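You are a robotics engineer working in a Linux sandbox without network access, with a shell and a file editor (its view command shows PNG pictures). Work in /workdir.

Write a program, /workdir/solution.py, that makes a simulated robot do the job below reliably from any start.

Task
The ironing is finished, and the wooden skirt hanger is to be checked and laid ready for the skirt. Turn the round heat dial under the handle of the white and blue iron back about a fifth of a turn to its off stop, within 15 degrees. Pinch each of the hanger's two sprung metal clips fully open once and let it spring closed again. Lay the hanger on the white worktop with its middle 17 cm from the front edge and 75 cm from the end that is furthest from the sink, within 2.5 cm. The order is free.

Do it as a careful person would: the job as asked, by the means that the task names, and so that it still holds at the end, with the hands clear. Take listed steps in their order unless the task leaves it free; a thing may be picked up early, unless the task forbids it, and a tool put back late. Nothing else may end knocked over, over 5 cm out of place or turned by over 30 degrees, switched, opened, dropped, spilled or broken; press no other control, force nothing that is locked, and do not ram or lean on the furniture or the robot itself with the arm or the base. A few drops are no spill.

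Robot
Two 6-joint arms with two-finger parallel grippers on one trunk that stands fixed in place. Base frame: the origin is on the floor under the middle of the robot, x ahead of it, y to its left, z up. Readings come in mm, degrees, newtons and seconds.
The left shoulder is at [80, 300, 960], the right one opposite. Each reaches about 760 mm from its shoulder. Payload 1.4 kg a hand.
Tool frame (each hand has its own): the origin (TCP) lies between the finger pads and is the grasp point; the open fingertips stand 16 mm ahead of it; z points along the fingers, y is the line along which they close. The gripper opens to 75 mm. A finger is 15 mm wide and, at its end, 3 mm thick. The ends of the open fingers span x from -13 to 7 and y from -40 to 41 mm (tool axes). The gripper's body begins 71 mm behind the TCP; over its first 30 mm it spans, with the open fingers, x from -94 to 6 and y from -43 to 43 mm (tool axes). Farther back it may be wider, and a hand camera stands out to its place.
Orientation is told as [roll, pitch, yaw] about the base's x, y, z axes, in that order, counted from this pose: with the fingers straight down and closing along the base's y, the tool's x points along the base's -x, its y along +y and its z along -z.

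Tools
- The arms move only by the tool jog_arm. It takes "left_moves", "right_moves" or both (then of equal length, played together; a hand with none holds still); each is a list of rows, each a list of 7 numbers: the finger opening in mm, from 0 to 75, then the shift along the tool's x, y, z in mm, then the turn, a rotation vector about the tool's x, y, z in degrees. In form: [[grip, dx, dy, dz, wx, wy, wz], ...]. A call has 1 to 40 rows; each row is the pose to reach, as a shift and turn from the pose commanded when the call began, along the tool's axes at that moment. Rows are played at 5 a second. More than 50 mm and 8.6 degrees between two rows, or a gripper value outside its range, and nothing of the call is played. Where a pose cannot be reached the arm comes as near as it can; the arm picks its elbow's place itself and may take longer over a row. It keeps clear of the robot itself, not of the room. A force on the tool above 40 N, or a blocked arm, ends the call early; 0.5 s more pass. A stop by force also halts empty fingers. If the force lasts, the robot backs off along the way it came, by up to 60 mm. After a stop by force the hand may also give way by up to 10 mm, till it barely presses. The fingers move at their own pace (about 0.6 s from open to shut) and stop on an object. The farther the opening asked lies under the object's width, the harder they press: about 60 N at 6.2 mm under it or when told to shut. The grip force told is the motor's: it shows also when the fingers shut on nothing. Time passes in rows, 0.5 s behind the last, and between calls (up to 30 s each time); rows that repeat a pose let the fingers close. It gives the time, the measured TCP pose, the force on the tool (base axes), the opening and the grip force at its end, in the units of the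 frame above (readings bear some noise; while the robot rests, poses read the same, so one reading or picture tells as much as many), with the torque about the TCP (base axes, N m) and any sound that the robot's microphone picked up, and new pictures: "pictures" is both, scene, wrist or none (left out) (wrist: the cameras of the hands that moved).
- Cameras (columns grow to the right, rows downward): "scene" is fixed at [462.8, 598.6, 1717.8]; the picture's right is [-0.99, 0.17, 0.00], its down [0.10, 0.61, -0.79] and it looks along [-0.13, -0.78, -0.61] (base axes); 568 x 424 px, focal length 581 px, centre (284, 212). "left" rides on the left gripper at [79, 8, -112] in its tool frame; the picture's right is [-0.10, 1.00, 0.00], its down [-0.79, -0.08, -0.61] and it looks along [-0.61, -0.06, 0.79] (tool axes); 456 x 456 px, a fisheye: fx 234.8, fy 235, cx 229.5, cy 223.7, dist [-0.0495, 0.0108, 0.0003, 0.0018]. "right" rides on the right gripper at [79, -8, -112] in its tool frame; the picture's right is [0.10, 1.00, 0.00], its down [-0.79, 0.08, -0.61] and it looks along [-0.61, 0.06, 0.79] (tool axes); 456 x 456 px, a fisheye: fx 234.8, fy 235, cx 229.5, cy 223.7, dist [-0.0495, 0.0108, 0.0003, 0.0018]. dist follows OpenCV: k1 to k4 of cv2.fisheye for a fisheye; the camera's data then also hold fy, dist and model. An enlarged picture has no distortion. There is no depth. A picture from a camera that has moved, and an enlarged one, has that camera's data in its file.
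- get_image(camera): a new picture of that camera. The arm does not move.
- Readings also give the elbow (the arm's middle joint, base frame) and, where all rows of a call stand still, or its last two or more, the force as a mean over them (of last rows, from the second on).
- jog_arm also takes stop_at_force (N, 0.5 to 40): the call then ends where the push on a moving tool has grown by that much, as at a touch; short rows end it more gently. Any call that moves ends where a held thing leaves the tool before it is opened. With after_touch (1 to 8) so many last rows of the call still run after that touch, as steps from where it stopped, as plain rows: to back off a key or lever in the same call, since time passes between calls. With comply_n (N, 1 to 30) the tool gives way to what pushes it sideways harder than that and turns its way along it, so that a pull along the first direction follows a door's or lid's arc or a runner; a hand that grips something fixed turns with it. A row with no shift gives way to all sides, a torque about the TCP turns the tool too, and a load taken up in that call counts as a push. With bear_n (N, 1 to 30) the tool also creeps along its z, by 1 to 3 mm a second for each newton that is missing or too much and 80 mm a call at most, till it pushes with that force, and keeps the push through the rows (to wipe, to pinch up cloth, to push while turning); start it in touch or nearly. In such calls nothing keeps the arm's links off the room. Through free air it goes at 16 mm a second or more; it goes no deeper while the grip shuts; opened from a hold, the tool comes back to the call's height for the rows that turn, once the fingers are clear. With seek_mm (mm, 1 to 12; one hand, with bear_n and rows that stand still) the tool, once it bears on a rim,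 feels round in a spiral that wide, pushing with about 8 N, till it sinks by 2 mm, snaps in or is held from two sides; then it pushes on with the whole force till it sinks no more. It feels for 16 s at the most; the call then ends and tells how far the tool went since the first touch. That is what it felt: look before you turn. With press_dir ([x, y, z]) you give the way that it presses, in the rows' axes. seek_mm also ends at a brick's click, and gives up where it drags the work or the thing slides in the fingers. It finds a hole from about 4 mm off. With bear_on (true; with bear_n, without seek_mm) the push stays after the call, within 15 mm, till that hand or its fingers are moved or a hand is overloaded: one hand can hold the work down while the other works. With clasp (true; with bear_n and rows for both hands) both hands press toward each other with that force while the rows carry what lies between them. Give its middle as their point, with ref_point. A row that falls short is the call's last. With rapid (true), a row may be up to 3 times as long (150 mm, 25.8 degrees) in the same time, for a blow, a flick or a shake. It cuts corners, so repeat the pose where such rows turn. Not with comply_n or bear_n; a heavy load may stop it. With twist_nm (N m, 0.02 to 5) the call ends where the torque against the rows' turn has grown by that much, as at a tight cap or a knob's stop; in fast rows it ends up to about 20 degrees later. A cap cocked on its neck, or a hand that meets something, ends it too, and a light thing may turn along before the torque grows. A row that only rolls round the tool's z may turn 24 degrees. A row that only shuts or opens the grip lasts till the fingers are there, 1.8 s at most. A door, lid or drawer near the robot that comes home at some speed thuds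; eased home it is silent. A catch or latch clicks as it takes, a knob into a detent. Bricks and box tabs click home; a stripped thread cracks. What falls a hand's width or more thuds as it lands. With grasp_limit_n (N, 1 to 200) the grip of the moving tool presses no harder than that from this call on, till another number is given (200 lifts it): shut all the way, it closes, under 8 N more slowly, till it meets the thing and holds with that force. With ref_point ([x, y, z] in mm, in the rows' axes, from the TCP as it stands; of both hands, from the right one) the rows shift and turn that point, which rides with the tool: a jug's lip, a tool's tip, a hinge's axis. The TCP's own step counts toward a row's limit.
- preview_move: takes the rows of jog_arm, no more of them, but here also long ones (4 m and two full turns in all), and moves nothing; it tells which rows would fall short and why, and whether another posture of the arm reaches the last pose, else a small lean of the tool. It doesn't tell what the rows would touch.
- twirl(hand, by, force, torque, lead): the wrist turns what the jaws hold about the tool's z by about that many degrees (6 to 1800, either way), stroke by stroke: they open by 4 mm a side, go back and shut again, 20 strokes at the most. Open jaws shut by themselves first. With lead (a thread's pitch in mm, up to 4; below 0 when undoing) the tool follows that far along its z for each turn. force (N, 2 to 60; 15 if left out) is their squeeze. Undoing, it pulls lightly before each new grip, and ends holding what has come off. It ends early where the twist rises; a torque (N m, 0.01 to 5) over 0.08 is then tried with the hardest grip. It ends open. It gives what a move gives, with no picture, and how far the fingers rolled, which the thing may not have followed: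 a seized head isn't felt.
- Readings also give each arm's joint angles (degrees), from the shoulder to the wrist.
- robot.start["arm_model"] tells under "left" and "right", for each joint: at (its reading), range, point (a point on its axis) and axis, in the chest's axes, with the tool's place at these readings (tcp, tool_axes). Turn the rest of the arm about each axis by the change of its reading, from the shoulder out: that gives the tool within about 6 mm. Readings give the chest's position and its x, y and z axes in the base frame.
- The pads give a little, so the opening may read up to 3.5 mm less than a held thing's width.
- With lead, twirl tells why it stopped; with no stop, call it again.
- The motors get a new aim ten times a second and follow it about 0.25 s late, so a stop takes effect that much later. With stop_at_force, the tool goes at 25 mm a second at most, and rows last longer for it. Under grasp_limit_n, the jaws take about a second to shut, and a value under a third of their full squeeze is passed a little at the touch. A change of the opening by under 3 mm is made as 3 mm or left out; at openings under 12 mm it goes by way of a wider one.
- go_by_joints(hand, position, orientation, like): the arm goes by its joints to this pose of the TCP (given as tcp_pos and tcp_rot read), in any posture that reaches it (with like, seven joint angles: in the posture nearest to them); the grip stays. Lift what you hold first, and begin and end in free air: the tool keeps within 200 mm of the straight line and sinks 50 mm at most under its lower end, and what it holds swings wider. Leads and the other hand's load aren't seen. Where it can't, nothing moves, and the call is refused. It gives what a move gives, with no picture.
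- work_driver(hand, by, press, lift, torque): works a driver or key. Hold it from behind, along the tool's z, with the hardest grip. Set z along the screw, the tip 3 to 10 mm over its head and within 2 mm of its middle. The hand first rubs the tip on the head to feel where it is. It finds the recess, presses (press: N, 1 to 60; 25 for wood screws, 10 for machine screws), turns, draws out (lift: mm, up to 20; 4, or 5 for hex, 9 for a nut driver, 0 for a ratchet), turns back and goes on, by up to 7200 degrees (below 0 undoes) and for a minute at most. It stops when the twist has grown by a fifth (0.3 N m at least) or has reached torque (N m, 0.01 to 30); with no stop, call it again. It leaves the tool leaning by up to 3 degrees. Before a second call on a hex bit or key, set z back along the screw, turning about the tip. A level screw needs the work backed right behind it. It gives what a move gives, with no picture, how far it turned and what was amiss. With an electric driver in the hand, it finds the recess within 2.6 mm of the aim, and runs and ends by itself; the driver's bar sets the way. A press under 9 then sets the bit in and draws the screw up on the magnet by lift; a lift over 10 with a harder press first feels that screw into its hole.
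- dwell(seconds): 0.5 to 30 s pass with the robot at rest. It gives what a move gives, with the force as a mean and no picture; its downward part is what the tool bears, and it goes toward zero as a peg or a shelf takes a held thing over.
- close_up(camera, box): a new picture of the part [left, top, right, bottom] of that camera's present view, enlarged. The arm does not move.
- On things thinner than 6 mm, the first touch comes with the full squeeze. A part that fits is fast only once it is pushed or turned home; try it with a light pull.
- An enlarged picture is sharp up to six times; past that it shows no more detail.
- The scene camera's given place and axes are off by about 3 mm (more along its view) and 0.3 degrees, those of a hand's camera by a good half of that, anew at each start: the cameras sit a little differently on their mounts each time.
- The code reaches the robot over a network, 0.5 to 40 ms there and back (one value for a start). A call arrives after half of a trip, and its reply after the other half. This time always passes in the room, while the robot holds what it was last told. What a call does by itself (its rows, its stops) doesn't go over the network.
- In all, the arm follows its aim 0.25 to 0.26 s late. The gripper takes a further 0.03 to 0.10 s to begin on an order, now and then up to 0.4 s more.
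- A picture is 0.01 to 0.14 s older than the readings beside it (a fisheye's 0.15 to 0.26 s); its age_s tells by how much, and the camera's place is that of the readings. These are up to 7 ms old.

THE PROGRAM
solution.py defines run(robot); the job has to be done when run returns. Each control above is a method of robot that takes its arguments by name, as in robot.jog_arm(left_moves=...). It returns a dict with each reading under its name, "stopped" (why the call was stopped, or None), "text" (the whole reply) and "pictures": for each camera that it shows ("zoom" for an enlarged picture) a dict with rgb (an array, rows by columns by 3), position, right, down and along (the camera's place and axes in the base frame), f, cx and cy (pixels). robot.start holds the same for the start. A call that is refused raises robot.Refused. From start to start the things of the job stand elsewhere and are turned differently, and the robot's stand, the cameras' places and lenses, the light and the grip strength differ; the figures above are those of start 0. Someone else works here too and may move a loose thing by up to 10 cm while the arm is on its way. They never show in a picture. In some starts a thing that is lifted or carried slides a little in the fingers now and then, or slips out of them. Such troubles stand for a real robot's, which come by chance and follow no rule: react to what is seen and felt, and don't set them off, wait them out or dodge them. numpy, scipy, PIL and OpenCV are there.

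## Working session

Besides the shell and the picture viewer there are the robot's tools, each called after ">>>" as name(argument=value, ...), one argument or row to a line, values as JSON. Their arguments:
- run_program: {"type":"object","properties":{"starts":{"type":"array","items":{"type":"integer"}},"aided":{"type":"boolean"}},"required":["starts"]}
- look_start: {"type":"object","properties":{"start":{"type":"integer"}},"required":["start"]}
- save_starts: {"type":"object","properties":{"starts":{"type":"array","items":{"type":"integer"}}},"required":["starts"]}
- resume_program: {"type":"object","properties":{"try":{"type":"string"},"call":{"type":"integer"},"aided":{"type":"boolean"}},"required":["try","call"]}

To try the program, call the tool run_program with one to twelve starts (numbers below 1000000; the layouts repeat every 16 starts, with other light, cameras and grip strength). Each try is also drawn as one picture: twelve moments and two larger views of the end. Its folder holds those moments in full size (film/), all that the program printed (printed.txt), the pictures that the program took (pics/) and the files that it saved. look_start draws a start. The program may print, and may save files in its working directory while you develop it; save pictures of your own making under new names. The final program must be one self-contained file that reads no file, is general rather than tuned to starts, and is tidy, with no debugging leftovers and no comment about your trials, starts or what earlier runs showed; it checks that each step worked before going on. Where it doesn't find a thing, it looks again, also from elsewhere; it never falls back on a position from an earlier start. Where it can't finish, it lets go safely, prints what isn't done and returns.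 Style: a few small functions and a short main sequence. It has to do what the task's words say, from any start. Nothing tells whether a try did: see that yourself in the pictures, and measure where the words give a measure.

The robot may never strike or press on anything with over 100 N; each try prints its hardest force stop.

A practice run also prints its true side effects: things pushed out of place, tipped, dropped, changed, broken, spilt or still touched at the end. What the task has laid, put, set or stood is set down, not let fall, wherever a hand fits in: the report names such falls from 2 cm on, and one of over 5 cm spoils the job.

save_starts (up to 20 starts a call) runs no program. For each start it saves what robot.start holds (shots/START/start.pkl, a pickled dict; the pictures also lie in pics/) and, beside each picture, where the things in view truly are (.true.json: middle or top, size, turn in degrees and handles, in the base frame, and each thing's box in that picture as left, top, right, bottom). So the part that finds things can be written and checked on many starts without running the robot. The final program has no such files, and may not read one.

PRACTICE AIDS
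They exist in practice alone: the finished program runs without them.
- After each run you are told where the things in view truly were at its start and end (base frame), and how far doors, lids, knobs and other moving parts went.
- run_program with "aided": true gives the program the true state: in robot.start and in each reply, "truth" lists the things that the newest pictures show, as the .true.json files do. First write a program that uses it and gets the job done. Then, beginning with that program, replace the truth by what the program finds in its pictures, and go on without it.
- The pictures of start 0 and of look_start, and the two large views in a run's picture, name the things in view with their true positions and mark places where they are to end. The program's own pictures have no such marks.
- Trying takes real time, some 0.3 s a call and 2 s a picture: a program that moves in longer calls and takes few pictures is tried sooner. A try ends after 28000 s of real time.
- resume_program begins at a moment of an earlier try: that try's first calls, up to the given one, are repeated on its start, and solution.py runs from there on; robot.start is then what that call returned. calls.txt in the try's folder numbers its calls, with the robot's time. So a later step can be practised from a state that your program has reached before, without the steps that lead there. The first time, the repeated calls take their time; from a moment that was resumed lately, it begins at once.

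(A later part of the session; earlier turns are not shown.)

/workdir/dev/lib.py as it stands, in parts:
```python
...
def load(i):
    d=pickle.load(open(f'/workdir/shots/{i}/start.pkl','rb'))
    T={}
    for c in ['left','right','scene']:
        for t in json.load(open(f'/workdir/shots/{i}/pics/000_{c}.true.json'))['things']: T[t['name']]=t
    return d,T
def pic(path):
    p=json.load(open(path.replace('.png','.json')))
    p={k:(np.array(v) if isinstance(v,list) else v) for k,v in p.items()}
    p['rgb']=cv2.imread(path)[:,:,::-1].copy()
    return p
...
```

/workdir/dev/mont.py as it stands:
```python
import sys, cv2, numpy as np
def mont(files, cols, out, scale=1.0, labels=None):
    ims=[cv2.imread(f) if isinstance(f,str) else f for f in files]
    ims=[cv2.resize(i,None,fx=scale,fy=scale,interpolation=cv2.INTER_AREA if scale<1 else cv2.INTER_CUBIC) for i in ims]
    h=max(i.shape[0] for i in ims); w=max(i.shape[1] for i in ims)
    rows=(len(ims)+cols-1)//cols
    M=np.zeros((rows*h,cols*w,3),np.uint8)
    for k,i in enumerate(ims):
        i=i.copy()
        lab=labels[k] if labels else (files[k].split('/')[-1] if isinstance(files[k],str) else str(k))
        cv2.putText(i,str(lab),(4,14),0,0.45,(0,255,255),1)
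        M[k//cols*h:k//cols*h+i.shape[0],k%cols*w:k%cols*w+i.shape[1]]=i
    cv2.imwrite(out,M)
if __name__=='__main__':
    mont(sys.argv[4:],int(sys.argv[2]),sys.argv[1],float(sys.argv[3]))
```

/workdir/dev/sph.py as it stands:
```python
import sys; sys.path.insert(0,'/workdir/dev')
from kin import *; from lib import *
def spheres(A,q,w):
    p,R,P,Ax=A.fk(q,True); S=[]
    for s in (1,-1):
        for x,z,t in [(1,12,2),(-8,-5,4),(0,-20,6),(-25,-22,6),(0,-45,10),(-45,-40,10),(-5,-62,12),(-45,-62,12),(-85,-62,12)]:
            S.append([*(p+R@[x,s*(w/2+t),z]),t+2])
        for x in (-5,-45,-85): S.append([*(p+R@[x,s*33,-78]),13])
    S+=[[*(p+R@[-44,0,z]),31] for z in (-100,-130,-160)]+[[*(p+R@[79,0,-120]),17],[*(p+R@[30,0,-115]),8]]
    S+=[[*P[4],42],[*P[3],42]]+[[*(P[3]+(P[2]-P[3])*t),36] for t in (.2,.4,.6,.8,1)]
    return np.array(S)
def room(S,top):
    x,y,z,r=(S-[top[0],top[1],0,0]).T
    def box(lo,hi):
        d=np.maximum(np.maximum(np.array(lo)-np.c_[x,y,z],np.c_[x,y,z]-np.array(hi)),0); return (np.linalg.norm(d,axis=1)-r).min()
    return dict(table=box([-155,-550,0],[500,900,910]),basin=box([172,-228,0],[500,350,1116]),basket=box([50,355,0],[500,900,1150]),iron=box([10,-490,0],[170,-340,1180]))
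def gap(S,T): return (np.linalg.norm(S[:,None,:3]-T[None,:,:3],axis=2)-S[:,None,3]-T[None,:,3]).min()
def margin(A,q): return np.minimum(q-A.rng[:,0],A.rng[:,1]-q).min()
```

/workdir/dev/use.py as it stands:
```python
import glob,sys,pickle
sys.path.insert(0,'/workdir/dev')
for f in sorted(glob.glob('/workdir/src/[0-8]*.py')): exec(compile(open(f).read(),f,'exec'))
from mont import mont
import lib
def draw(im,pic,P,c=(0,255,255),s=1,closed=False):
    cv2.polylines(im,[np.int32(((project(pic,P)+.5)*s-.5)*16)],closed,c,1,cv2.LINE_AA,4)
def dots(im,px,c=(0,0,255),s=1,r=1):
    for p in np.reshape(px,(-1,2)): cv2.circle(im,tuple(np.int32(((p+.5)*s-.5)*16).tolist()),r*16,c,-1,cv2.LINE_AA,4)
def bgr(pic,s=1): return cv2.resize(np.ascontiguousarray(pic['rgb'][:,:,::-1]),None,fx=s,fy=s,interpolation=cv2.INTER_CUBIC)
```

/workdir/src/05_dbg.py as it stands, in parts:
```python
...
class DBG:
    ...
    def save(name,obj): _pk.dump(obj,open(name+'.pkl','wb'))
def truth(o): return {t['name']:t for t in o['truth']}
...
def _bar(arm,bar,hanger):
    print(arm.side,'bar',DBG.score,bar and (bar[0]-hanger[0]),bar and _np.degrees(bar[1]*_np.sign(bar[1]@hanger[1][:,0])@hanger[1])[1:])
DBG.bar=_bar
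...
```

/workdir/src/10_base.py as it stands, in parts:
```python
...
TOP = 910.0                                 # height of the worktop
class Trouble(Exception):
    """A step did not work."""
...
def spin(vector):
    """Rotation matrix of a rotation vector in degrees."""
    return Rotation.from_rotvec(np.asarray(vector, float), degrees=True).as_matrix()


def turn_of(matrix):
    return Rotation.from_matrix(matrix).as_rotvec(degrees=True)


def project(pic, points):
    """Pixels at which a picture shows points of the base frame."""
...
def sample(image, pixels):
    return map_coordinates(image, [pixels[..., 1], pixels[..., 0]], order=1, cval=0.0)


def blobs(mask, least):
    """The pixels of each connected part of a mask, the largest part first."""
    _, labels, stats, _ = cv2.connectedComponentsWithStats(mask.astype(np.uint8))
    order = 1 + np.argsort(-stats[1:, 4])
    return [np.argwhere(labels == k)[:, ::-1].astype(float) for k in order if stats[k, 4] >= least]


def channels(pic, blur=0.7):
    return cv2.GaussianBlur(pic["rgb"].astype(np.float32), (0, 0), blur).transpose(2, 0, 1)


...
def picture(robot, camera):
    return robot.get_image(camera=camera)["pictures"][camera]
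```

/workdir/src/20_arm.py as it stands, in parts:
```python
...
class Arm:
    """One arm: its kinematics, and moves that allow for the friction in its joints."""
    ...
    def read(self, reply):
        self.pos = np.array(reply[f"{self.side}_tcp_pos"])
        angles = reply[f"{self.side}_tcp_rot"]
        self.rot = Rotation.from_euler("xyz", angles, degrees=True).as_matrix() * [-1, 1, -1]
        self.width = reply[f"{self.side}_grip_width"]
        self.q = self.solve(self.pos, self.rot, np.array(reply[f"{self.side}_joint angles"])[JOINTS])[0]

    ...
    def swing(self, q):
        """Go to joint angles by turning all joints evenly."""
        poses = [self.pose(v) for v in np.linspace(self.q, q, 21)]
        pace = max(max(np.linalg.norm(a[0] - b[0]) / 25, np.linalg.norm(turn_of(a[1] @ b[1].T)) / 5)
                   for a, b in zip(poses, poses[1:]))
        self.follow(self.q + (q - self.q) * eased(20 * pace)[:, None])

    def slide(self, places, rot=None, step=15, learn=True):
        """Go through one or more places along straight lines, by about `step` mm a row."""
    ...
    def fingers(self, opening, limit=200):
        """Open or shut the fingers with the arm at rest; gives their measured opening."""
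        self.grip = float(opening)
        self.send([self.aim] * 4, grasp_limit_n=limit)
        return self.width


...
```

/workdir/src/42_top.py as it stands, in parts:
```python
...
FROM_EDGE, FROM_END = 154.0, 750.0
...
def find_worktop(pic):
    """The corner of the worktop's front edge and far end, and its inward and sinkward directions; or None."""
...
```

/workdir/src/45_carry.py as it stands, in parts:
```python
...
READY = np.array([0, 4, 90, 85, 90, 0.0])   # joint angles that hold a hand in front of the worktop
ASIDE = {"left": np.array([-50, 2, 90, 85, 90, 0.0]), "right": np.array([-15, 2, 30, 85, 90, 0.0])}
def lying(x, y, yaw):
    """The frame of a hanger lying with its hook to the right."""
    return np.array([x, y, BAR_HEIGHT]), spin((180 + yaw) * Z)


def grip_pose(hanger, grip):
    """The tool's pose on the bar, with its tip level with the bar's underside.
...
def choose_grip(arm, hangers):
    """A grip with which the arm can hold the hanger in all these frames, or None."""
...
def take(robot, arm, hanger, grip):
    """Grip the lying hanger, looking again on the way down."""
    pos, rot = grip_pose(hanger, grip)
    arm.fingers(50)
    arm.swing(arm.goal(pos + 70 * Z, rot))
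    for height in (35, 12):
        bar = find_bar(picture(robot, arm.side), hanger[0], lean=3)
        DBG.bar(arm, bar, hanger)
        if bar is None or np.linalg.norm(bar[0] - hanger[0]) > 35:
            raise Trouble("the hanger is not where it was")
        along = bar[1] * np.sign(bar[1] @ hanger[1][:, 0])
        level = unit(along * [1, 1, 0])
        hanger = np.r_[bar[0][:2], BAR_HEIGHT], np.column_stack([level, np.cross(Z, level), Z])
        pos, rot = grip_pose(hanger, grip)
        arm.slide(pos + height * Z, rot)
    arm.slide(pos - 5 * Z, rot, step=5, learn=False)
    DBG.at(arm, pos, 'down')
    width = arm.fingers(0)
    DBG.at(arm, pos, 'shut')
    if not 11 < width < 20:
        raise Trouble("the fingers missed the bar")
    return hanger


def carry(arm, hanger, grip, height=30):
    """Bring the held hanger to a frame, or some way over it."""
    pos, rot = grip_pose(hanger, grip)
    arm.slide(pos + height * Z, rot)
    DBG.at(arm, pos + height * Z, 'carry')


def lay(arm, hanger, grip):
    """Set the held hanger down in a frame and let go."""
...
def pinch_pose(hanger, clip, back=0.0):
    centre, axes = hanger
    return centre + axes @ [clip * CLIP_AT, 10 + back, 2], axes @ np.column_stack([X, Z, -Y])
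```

View /workdir/dev/m.png

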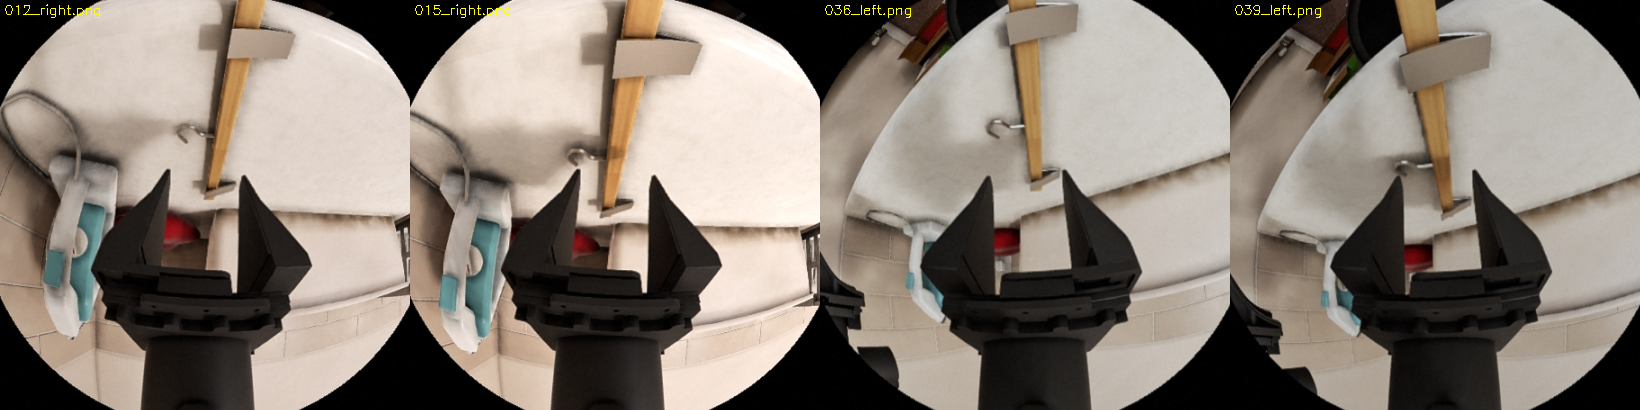

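```bash
cd /workdir && cp src/40_hanger.py dev/40_hanger_old.py && cat > src/40_hanger.py <<'E'


# -------------------------------------------------------------- the hanger
# Its frame: the origin is the middle of the bar, y points to the hook and z out of the
# side that carries the clips' levers.

CLIP_AT, BAR_HEIGHT = 110.0, TOP + 6
MIDDLE = 7.0                                # from the bar's axis to the middle of the whole hanger
# Places along the bar where bare wood begins or ends, their heights over its top face, and their weights.
WHOLE_BAR = np.array([[-170, -150, -121, -99, 99, 121, 150, 170],
                      [-1, -1, 4, 4, 4, 4, -1, -1], [1, -2, 4, -4, 4, -4, 2, -1]])
NEAR_END = np.array([[20, 99, 121, 150, 170], [0, 6, 6, 0, 0], [-1, 4, -4, 2, -1]])


def plan_view(pic, centre, along, half, step=1.5):
    """A level grid, how far its colour stands out as a wooden stripe, and its brightness."""
    a, b = (np.arange(-h, h, step) for h in half)
    grid = centre + a[:, None, None] * np.cross(Z, along) + b[None, :, None] * along
    pixels = project(pic, grid)
    r, g, b = channels(pic)
    wood = sample((r - b) * (g > 0.55 * r), pixels)
    return grid, cv2.morphologyEx(wood, cv2.MORPH_TOPHAT, np.ones((31, 31))), sample(r, pixels)


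def match_bar(pic, point, along, pattern):
    """Slide a pattern of wood and clips along a stripe: the best score and the bar's middle there."""
    _, wood, light = plan_view(pic, point, along, (60, 400))
    wood, light, at = wood[37:44].mean(0), light[37:44].mean(0), np.arange(-400, 400, 1.5)
    total = 1.5 * np.cumsum((np.clip(wood / np.percentile(wood[abs(at) < 40], 75), 0, 1) - 0.5) * (light > 45))
    eye, shifts = pic["position"] - point, np.arange(-160, 160, 0.5)
    seen = eye @ along + (shifts[:, None] + pattern[0] - eye @ along) / (1 - pattern[1] / eye[2])
    scores = np.interp(seen, at + 0.75, total) @ pattern[2]
    return scores.max() / (pattern[0] @ pattern[2] / 2 + 1e-9) * 0 + scores.max(), point + shifts[scores.argmax()] * along


def find_bar(pic, near, along, half, pattern):
    """The frame of the bar that best fits a pattern, sought around a point and pointing about `along`; and its score."""
    grid, wood, _ = plan_view(pic, np.r_[near[:2], BAR_HEIGHT + 5], along, half)
    best = 0, None
    for part in blobs(wood > 22, 250)[:8]:
        points = grid[tuple(part.astype(int).T[::-1])]
        spread, ways = np.linalg.eigh(np.cov(points.T))
        if spread[2] > 18 ** 2 and spread[1] < 11 ** 2:
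            way = ways[:, 2] * np.sign(ways[:, 2] @ along)
            score, centre = match_bar(pic, points.mean(0), way, pattern)
            DBG.scores.append(round(score))
            if score > best[0]:
                best = score, (centre - 5 * Z, np.column_stack([way, np.cross(Z, way), Z]))
    return best


def find_hanger(pic, near):
    """The frame of the hanger lying on the worktop, from a scene picture; or None."""
    score, bar = find_bar(pic, near, X, (450, 450), WHOLE_BAR)
    if score < 120:
        return None
    centre, axes = bar
    detail = [abs(np.diff(plan_view(pic, centre + 34 * side * axes[:, 1], axes[:, 0], (15, 25))[2])).mean()
              for side in (1, -1)]
    DBG.detail = detail
    return centre, axes @ spin(180 * Z * (detail[1] > detail[0]))


def refind_hanger(pic, hanger, end):
    """The hanger's frame from the picture of a hand that hovers over one end of it; or None."""
    centre, axes = hanger
    score, bar = find_bar(pic, centre + 55 * end * axes[:, 0], end * axes[:, 0], (75, 75), NEAR_END)
    return (bar[0], bar[1] * [end, end, 1]) if score > 60 else None
E
sed -i 's| / (pattern\[0\] @ pattern\[2\] / 2 + 1e-9) \* 0 + scores.max()||' src/40_hanger.py
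echo "DBG.scores=[]" >> src/05_dbg.py
cat > dev/t15.py <<'E'
exec(open('/workdir/dev/use.py').read())
for f,h in [('012_right',(524,-288,0)),('015_right',(524,-273,0)),('036_left',(486,-67,-30)),('039_left',(486,-57,-30))]:
    DBG.scores=[]; r=refind_hanger(lib.pic(f'/workdir/runs/012_start1/pics/{f}.png'),lying(*h),1); print(f,DBG.scores,r and (r[0],np.degrees(np.arctan2(-r[1][1,0],-r[1][0,0]))))
for s in range(16):
    d,T=lib.load(s); DBG.scores=[]; h=find_hanger(d['pictures']['scene'],np.array([480,-100,0.])); print(s,DBG.scores,(h[0]+7*h[1][:,1]-T['skirt hanger']['centre'])[:2],np.array(DBG.detail))
E
python3 dev/t15.py
```

```text
012_right [64] (array([ 521.3, -273.6,  916. ]), np.float64(0.28845115674578864))
015_right [63] (array([ 520.4, -273. ,  916. ]), np.float64(-0.13718067356808175))
036_left [56] None
039_left [64] (array([484.8, -51.7, 916. ]), np.float64(-30.584453702337697))
0 [178, 103, 52, 26] [ 1.6 -3.9] [0.5 5.8]
1 [157, 106, 37, 41] [  6.4 -13.8] [0.6 4. ]
2 [156] [-7.3  2.8] [0.4 2.8]
3 [179, 57] [ 5.2 -3.2] [0.5 7.3]
4 [176, 49] [-4.7 -0.6] [0.6 5.1]
5 [150, 52] [-3.  -6.4] [0.5 5.1]
6 [181, 46, 56] [-0.5 -2.7] [0.6 7.3]
7 [157, 82, 46, 76] [-6.  -4.1] [0.5 6.9]
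8 [172, 65] [2.1 3.1] [0.5 5.7]
9 [181, 48] [4.1 0.5] [0.4 4.8]
10 [68, 167, 95, 54] [3.4 0.6] [0.4 6.5]
11 [79, 177, 41] [-3.7  5.2] [0.5 5.8]
12 [86, 174, 81, 46] [ 4.4 -6. ] [0.6 4.9]
13 [170, 57, 75, 87] [ 3.8 -1.1] [0.8 7.7]
14 [165] [ 0.9 -1. ] [0.6 4.9]
15 [82, 171, 48] [-5.6  5.1] [0.5 5.9]
```

```bash
cd /workdir && sed -i 's/if score > 60 else None/if score > 40 else None/' src/40_hanger.py && python3 - <<'E'
p='src/45_carry.py'; s=open(p).read()
a=s.index("        bar = find_bar(picture"); b=s.index("        pos, rot = grip_pose(hanger, grip)\n        arm.slide(pos + height")
s=s[:a]+"""        seen = refind_hanger(picture(robot, arm.side), hanger, grip[0])
        DBG.bar(arm, seen, hanger)
        if seen is None or np.linalg.norm(seen[0] - hanger[0]) > 35:
            raise Trouble("the hanger is not where it was")
        hanger = seen
"""+s[b:]
open(p,'w').write(s)
p='src/05_dbg.py'; s=open(p).read()
s=s.replace("""print(arm.side,'bar',DBG.score,bar and (bar[0]-hanger[0]),bar and _np.degrees(bar[1]*_np.sign(bar[1]@hanger[1][:,0])@hanger[1])[1:])""","""print(arm.side,'bar',DBG.scores[-1:],bar and (bar[0]-hanger[0])[:2],bar and turn_of(bar[1]@hanger[1].T)[2].round(1))""")
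open(p,'w').write(s)
E
cat > dev/run_hold.py <<'E'


def to_hold(robot):
    L,R=Arm(robot,'left'),Arm(robot,'right')
    for H in (L,R):
        if H.pos[2]<1000: H.slide(H.pos+(1015-H.pos[2])*Z)
        H.swing(ASIDE[H.side])
    pic=picture(robot,'scene'); corner,inw,sk=find_worktop(pic); goal=corner+FROM_EDGE*inw+FROM_END*sk; print('goal',goal)
    R.swing(READY)
    h=find_hanger(picture(robot,'scene'),goal-200*Y)
    stage=lying(goal[0]-40,-60,-30)
    g=choose_grip(R,[h,stage]); print(g)
    h=take(robot,R,h,g); R.slide(R.pos+30*Z,step=6,learn=False); carry(R,stage,g); lay(R,stage,g); R.swing(READY)
    h=find_hanger(picture(robot,'scene'),goal-200*Y)
    hold=stage[0]+44*Z,stage[1]@spin(45*X)
    g=choose_grip(L,[h,hold]); print(g)
    L.swing(READY)
    h=take(robot,L,h,g); L.slide(L.pos+40*Z,step=6,learn=False); carry(L,hold,g,0); carry(L,hold,g,0)
    return L,R,hold,g,goal
E
cat dev/run_hold.py - <<'E' | dev/mk.sh
def run(robot):
    L,R,hold,g,goal=to_hold(robot)
    R.fingers(45); out=[]
    R.swing(R.goal(*pinch_pose(hold,1,90))); print(R.q)
    for c in ('scene','left'):
        o=robot.get_image(camera=c)
    print([(t['name'][13:],(t['centre']-hold[0])@hold[1],t.get('axis')) for t in o['truth'] if 'hanger' in t['name']])
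    for clip,back in [(1,90),(1,45),(0,70),(-1,70),(-1,40)]:
        R.slide(*pinch_pose(hold,clip,back)); o=robot.get_image(camera='right'); out.append((o,robot.get_image(camera='left')))
    DBG.save('looks',(hold,out))
E
```

```text
(no output)
```

>>> run_program(
  starts=[1],
  aided=true,
)

```text
start 1: the program ran to its end; ended at 89 s after 54 calls; force stops 0; side effects: skirt hanger is still touched; picture: runs/013_start1/film.png
truly, at the start (base frame, mm): steam iron heat dial middle [625.0, -471.0, 1018.0], turned to 70.0 degrees (shut 0.0, open 270.0); skirt hanger left clip middle [629.0, -260.0, 923.0], turned to -0.0 degrees (shut 0.0, open 22.0); skirt hanger right clip middle [409.0, -260.0, 923.0], turned to -0.0 degrees (shut 0.0, open 22.0); skirt hanger middle [519.0, -281.0, 916.0], turned -180.0 degrees; white worktop top [530.0, -50.0, 910.0], turned -180.0 degrees; washer programme dial middle [349.0, 270.0, 754.0], turned to 0.0 degrees (shut 0.0, open 300.0); washer start button middle [355.0, 473.0, 730.0], slid to -0.0 (shut 0.0, open 3.0); washer extra rinse button middle [355.0, 517.0, 730.0], slid to -0.0 (shut 0.0, open 3.0); washer spin speed button middle [355.0, 561.0, 730.0], slid to -0.0 (shut 0.0, open 3.0); bucket handle middle [399.0, 81.0, 666.0], turned to -0.0 degrees (shut 0.0, open 200.0); boiler mains switch middle [261.0, -587.0, 1101.0], turned to 10.0 degrees (shut -10.0, open 10.0); steam iron middle [619.0, -469.0, 1035.0], turned 160.0 degrees; steam iron cord middle [671.0, -538.0, 918.0]; bucket middle [452.0, 5.0, 601.0], turned -180.0 degrees
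truly, at the end (base frame, mm): steam iron heat dial middle [625.0, -471.0, 1018.0], turned to 70.0 degrees (shut 0.0, open 270.0); skirt hanger left clip middle [588.0, -105.0, 948.0], turned to -0.0 degrees (shut 0.0, open 22.0); skirt hanger right clip middle [398.0, 6.0, 953.0], turned to -0.0 degrees (shut 0.0, open 22.0); skirt hanger middle [484.0, -67.0, 960.0], turned 150.0 degrees; white worktop top [530.0, -50.0, 910.0], turned -180.0 degrees; sponge middle [835.0, -188.0, 930.0]; sponge middle [835.0, -108.0, 930.0]; storage box middle [835.0, 12.0, 1012.0], turned -179.0 degrees; bucket handle middle [399.0, 81.0, 666.0], turned to -0.0 degrees (shut 0.0, open 200.0); steam iron middle [619.0, -469.0, 1035.0], turned 160.0 degrees; stuffed rag bag middle [810.0, -394.0, 942.0]; bucket middle [452.0, 5.0, 601.0], turned -180.0 degrees; duster middle [833.0, 109.0, 915.0], its own corners [[934.0, 239.0, 915.0], [744.0, 243.0, 915.0], [738.0, -14.0, 916.0], [928.0, -19.0, 916.0]], 100% lying open; washer programme dial middle [349.0, 270.0, 754.0], turned to 0.0 degrees (shut 0.0, open 300.0); steam iron cord middle [671.0, -538.0, 918.0]
truly, parts that move: steam iron heat dial turns from 0 (shut) to 270 (open) degrees: 70 at the start, 70 to 70 on the way, 70 at the end; skirt hanger left clip turns from 0 (shut) to 22 (open) degrees: -0 at the start, -0 to -0 on the way, -0 at the end; skirt hanger right clip turns from 0 (shut) to 22 (open) degrees: -0 at the start, -0 to -0 on the way, -0 at the end; washer programme dial turns from 0 (shut) to 300 (open) degrees: 0 at the start, 0 to 0 on the way, 0 at the end; washer start button slides from 0 (shut) to 3 (open) mm: -0 at the start, -0 to -0 on the way, -0 at the end; washer extra rinse button slides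 from 0 (shut) to 3 (open) mm: -0 at the start, -0 to -0 on the way, -0 at the end; washer spin speed button slides from 0 (shut) to 3 (open) mm: -0 at the start, -0 to -0 on the way, -0 at the end; bucket handle turns from 0 (shut) to 200 (open) degrees: -0 at the start, -0 to -0 on the way, -0 at the end
goal [530.5 141.9 910. ]
(1, 30)
right bar [63] [-3.6 14.3] 0.5
right bar [63] [0.3 0.5] 0.0
right down err [ 1.   0.6 -0.8] lag [ 1.1 -1.2  8.5] F [0.9, 0.6, 5.7] w 50.0 t 27.3 ([519.0, -281.0, 916.0], -180.0, 0)
right shut err [ 2.1 -0.2 -0.9] lag [ 2.2 -2.   8.4] F [-0.9, -0.8, 3.3] w 15.0 t 29.0 ([519.0, -282.0, 916.0], -180.0, 0)
right carry err [-1.5 -0.1 -2.6] lag [-1.7 -1.2 -0.4] F [-7.9, -8.0, -3.5] w 15.0 t 35.5 ([483.0, -66.0, 941.0], 150.0, 1)
right laid err [0.  1.  2.2] lag [-1.3 -0.2  0.5] F [3.4, 2.9, 1.6] w 15.0 t 39.4 ([484.0, -65.0, 916.0], 150.0, 0)
(1, 30)
left bar [56] [-5.1 13.8] -1.0
left bar [66] [2.8 2. ] 0.0
left down err [-0.5 -0.1 -0.8] lag [-1.1 -0.6  0.7] F [3.4, -4.0, 3.4] w 50.0 t 64.1 ([484.0, -65.0, 916.0], 150.0, 0)
left shut err [-0.2 -2.8 -1.5] lag [-0.8 -3.3 -0. ] F [0.0, -1.6, 0.6] w 15.0 t 65.8 ([483.0, -68.0, 916.0], 150.0, 0)
left carry err [-1.4  1.  -4.2] lag [-1.4  0.1  1. ] F [-1.2, 0.2, 0.5] w 15.0 t 71.9 ([482.0, -66.0, 957.0], 150.0, 43)
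left carry err [-0.5  0.7 -2.7] lag [ -2.2   1.1 -11.2] F [1.4, -0.5, -0.9] w 15.0 t 73.3 ([483.0, -67.0, 959.0], 150.0, 44)
[ 21.4  -3.7 110.6  34.8  64.   60.7]
[('left clip', array([-107. ,  -16.1,   -2.3]), [0.86, -0.5, -0.02]), ('right clip', array([113.1, -13.4,   2.1]), [0.86, -0.5, -0.02]), ('', array([ 3. ,  6.2, -7.6]), None)]
```

```bash
cd /workdir && ls runs/013_start1/pics/*.png | tail -12 && python3 dev/mont.py dev/m.png 4 0.9 $(ls runs/013_start1/pics/*_scene.png | tail -1) $(ls runs/013_start1/pics/*_right.png | tail -5) $(ls runs/013_start1/pics/*_left.png | tail -4 | head -1) $(ls runs/013_start1/pics/*_left.png | tail -1)
```

```text
runs/013_start1/pics/050_scene.png
runs/013_start1/pics/051_left.png
runs/013_start1/pics/053_right.png
runs/013_start1/pics/054_left.png
runs/013_start1/pics/056_right.png
runs/013_start1/pics/057_left.png
runs/013_start1/pics/060_right.png
runs/013_start1/pics/061_left.png
runs/013_start1/pics/063_right.png
runs/013_start1/pics/064_left.png
runs/013_start1/pics/066_right.png
runs/013_start1/pics/067_left.png
```

View /workdir/dev/m.png

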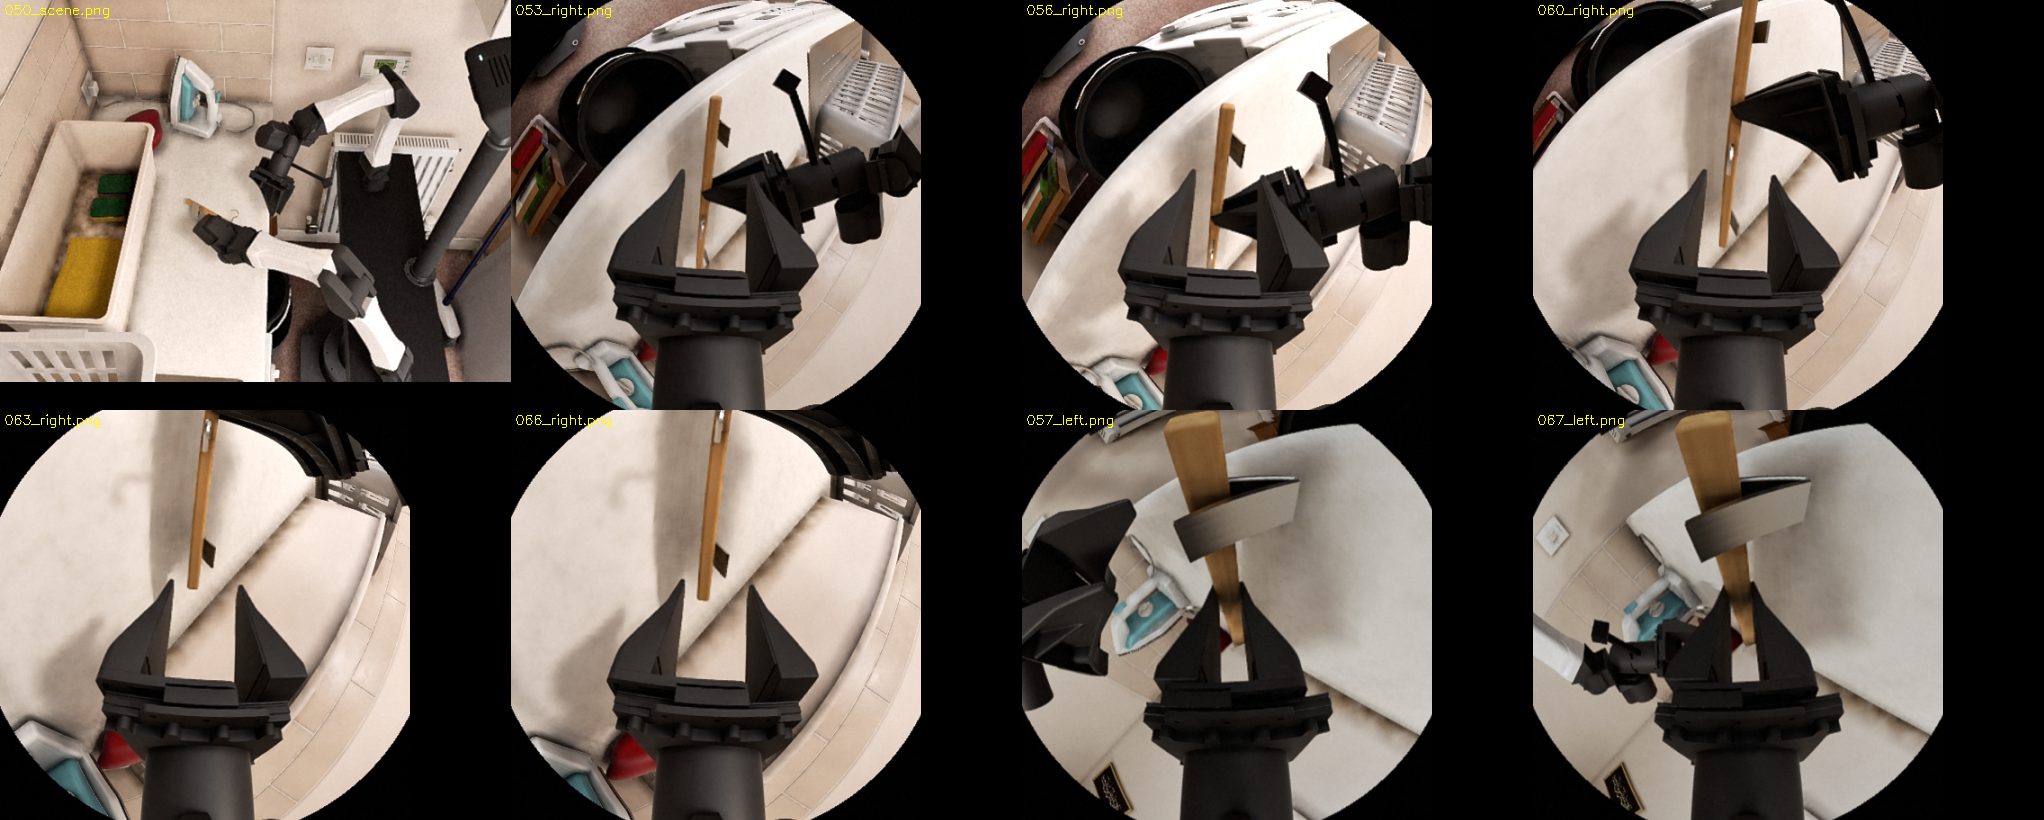

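```bash
cd /workdir && python3 - <<'E'
p='src/40_hanger.py'; s=open(p).read()
s=s.replace('''def plan_view(pic, centre, along, half, step=1.5):
    """A level grid,''','''def plan_view(pic, centre, along, half, normal=Z, step=1.5):
    """A grid on a plane,''').replace("a[:, None, None] * np.cross(Z, along)","a[:, None, None] * np.cross(normal, along)")
open(p,'w').write(s)
E
cat > dev/run_pin.py <<'E'
def face(pic,hold,clip):
    c,A=hold
    grid,wood,_=plan_view(pic,c+A@[clip*110,8,0],A[:,0],(40,80),A[:,1],1.0)
    part=blobs(wood>22,250)[0]; P=(grid[tuple(part.astype(int).T[::-1])]-c)@A
    k=np.polyfit(P[:,0]-clip*110,P[:,2],1)
    return np.percentile(clip*P[:,0],99.5)*clip-150*clip,k[1],np.degrees(k[0])
E
cat dev/run_hold.py dev/run_pin.py - <<'E' | dev/mk.sh
def run(robot):
    DBG.at=DBG.bar=lambda *a:0
    L,R,hold,g,goal=to_hold(robot)
    R.fingers(45); out=[]
    R.swing(R.goal(*pinch_pose(hold,1,90)))
    for clip,tips in ((1,(8,3,-3,-10,-18,-26,-34)),(-1,(6,-2,-10,-20))):
        h=hold
        R.slide(*pinch_pose(h,clip,70))
        for back in (45,35):
            R.slide(*pinch_pose(h,clip,back)); f=face(picture(robot,'right'),h,clip); print('face',np.array(f))
            h=h[0]+h[1]@[f[0],0,f[1]],h[1]
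        for u in tips:
            R.slide(*pinch_pose(h,clip,u+6),step=6)
            e=(R.pos-pinch_pose(h,clip,u+6)[0])@h[1]
            w=R.fingers(0); o=robot.get_image(camera='left'); o2=robot.get_image(camera='right')
            T={**truth(o),**truth(o2)}; t=T['skirt hanger %s clip'%('right' if clip>0 else 'left')]
            print(clip,'u',u,'err',e,'w',w,DBG.last['right_grip_force'],'ang',t['now'],'pivot',(t['pivot']-hold[0])@hold[1],'tip',(R.pos+R.rot@[0,0,16]-hold[0])@hold[1],'L',L.width)
            R.fingers(45)
        R.slide(*pinch_pose(h,clip,70))
E
```

```text
(no output)
```

>>> run_program(
  starts=[1],
  aided=true,
)

```text
start 1: the program ran to its end; ended at 151 s after 104 calls; force stops 0; side effects: skirt hanger is still touched; picture: runs/014_start1/film.png
truly, at the start (base frame, mm): steam iron heat dial middle [625.0, -471.0, 1018.0], turned to 70.0 degrees (shut 0.0, open 270.0); skirt hanger left clip middle [629.0, -260.0, 923.0], turned to -0.0 degrees (shut 0.0, open 22.0); skirt hanger right clip middle [409.0, -260.0, 923.0], turned to -0.0 degrees (shut 0.0, open 22.0); skirt hanger middle [519.0, -281.0, 916.0], turned -180.0 degrees; white worktop top [530.0, -50.0, 910.0], turned -180.0 degrees; washer programme dial middle [349.0, 270.0, 754.0], turned to 0.0 degrees (shut 0.0, open 300.0); washer start button middle [355.0, 473.0, 730.0], slid to -0.0 (shut 0.0, open 3.0); washer extra rinse button middle [355.0, 517.0, 730.0], slid to -0.0 (shut 0.0, open 3.0); washer spin speed button middle [355.0, 561.0, 730.0], slid to -0.0 (shut 0.0, open 3.0); bucket handle middle [399.0, 81.0, 666.0], turned to -0.0 degrees (shut 0.0, open 200.0); boiler mains switch middle [261.0, -587.0, 1101.0], turned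 to 10.0 degrees (shut -10.0, open 10.0); steam iron middle [619.0, -469.0, 1035.0], turned 160.0 degrees; steam iron cord middle [671.0, -538.0, 918.0]; bucket middle [452.0, 5.0, 601.0], turned -180.0 degrees
truly, at the end (base frame, mm): steam iron heat dial middle [625.0, -471.0, 1018.0], turned to 70.0 degrees (shut 0.0, open 270.0); skirt hanger left clip middle [582.0, -107.0, 936.0], turned to -0.0 degrees (shut 0.0, open 22.0); skirt hanger right clip middle [397.0, 11.0, 956.0], turned to -0.0 degrees (shut 0.0, open 22.0); skirt hanger middle [480.0, -65.0, 956.0], turned 147.0 degrees; white worktop top [530.0, -50.0, 910.0], turned -180.0 degrees; sponge middle [835.0, -188.0, 930.0]; sponge middle [835.0, -108.0, 930.0]; bucket handle middle [399.0, 81.0, 666.0], turned to -0.0 degrees (shut 0.0, open 200.0); storage box middle [835.0, 12.0, 1012.0], turned -179.0 degrees; steam iron middle [619.0, -469.0, 1035.0], turned 160.0 degrees; stuffed rag bag middle [810.0, -394.0, 942.0]; bucket middle [452.0, 5.0, 601.0], turned -180.0 degrees; washer programme dial middle [349.0, 270.0, 754.0], turned to 0.0 degrees (shut 0.0, open 300.0); duster middle [833.0, 109.0, 915.0], its own corners [[934.0, 239.0, 915.0], [744.0, 243.0, 915.0], [738.0, -14.0, 916.0], [928.0, -19.0, 916.0]], 100% lying open; steam iron cord middle [671.0, -538.0, 918.0]
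truly, parts that move: steam iron heat dial turns from 0 (shut) to 270 (open) degrees: 70 at the start, 70 to 70 on the way, 70 at the end; skirt hanger left clip turns from 0 (shut) to 22 (open) degrees: -0 at the start, -0 to -0 on the way, -0 at the end; skirt hanger right clip turns from 0 (shut) to 22 (open) degrees: -0 at the start, -0 to 22 on the way, -0 at the end; washer programme dial turns from 0 (shut) to 300 (open) degrees: 0 at the start, 0 to 0 on the way, 0 at the end; washer start button slides from 0 (shut) to 3 (open) mm: -0 at the start, -0 to -0 on the way, -0 at the end; washer extra rinse button slides from 0 (shut) to 3 (open) mm: -0 at the start, -0 to -0 on the way, -0 at the end; washer spin speed button slides from 0 (shut) to 3 (open) mm: -0 at the start, -0 to -0 on the way, -0 at the end; bucket handle turns from 0 (shut) to 200 (open) degrees: -0 at the start, -0 to -0 on the way, -0 at the end
goal [530.5 141.9 910. ]
(1, 30)
(1, 30)
face [ 7.  -5.1  6.5]
face [1.  0.5 7.1]
1 u 8 err [ 0.2 -0.4 -0.3] w 0.7 54.1 ang -0.0 pivot [114.5 -10.9  -3.2] tip [117.8   7.5   5.3] L 15.0
TEXT ['heard: thud']
1 u 3 err [-0.1 -1.  -1.7] w 15.4 53.5 ang 22.0 pivot [114.3 -12.8   0. ] tip [117.6   1.8  -3.4] L 15.0
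TEXT ['heard: thud']
1 u -3 err [-1.2  0.5  0.9] w 17.1 54.1 ang 22.0 pivot [114.4 -13.6   2.3] tip [116.7  -2.6   0.4] L 15.0
TEXT ['heard: thud']
1 u -10 err [-0.3  0.4  1.6] w 17.5 53.9 ang 22.0 pivot [114.8 -12.7   1.4] tip [118.  -10.6  -0.6] L 15.0
TEXT ['heard: thud']
1 u -18 err [0.4 0.6 0.5] w 17.1 54.1 ang 22.0 pivot [115.2 -11.7   0.4] tip [118.3 -18.2  -1.7] L 15.0
TEXT ['heard: thud']
1 u -26 err [1.5 1.6 0.1] w 16.8 54.3 ang 22.0 pivot [114.3 -11.4   1.5] tip [119.9 -24.5  -1.3] L 15.0
TEXT ['heard: thud']
1 u -34 err [ 1.2  1.9 -1.6] w 16.1 53.9 ang 22.0 pivot [112.3 -15.3   4. ] tip [118.6 -33.1   1. ] L 15.0
face [16.   3.6 -2.4]
face [ 2.   0.4 -2.4]
-1 u 6 err [ 1.2 -0.  -2.3] w 0.0 42.1 ang -0.0 pivot [-108.   -21.2    9.9] tip [-93.3   3.9   4.7] L 15.0
-1 u -2 err [0.7 1.1 1.1] w 0.7 54.1 ang -0.0 pivot [-105.3  -18.8    1.9] tip [-92.9  -1.7  10.1] L 15.0
-1 u -10 err [-0.4  5.6  6.9] w 0.7 54.3 ang -0.0 pivot [-104.1  -21.8   -3.7] tip [-92.9 -10.9   5.8] L 15.0
-1 u -20 err [-1.1  7.7 10.8] w 0.7 53.6 ang -0.0 pivot [-106.9  -23.9    1.3] tip [-95.2 -16.1  10.8] L 15.0
```

```bash
cd /workdir
ls runs/014_start1/pics/*_right.png | wc -l; python3 dev/mont.py dev/m.png 4 0.9 $(ls runs/014_start1/pics/*_right.png | sed -n '4,5p;7p;9p;13,14p;16p;18p')
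```

```text
18
```

View /workdir/dev/m.png

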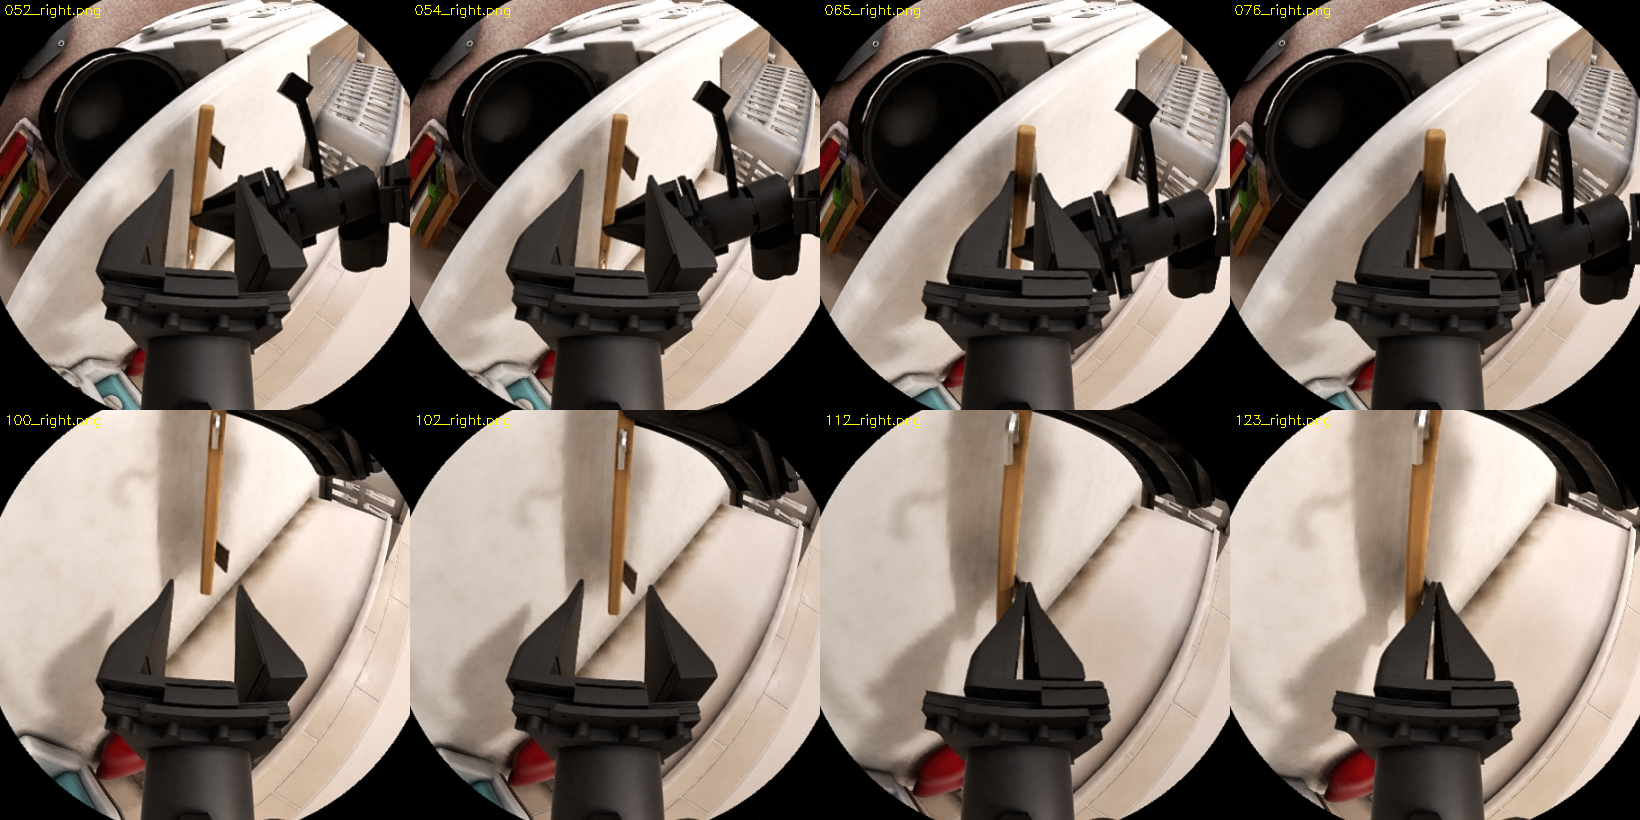

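```bash
cd /workdir && cat > dev/t16.py <<'E'
exec(open('/workdir/dev/use.py').read())
import sph,kin,types
d,T=lib.load(1); rb=types.SimpleNamespace(start=d); L,R=Arm(rb,'left'),Arm(rb,'right'); A={h:kin.Arm(d,h) for h in ('left','right')}
top=np.array([530,-50,910.]); st=lying(490,-60,-30); hold=st[0]+44*Z,st[1]@spin(45*X)
ql=L.goal(*grip_pose(hold,(1,30))); SL=sph.spheres(A['left'],ql,15); print(ql,sph.room(SL,top))
for clip in (1,-1):
    q=R.goal(*pinch_pose(hold,clip,-10)); S=sph.spheres(A['right'],q,45); print(q,{k:round(v) for k,v in sph.room(S,top).items()},sph.gap(S,SL))
E
python3 dev/t16.py; ls runs/014_start1/film; python3 dev/mont.py dev/m.png 2 1.3 $(ls runs/014_start1/film/* | tail -4)
```

```text
[26.5 35.1 75.9 32.  50.1 23. ] {'table': np.float64(39.60835726608195), 'basin': np.float64(150.81197329020802), 'basket': np.float64(196.7722912448761), 'iron': np.float64(349.3100813301377)}
[ 28.7  11.5 111.5  16.4  68.4  66.7] {'table': 22, 'basin': 229, 'basket': 330, 'iron': 268} 3.521150797786369
[ 7.  48.9 52.8 47.2 55.6 46.8] {'table': 22, 'basin': 38, 'basket': 392, 'iron': 106} 104.59817393127292
00_0s.png
01_13s.png
02_24s.png
03_35s.png
04_49s.png
05_61s.png
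06_72s.png
07_91s.png
08_104s.png
09_118s.png
10_140s.png
11_151s.png
```

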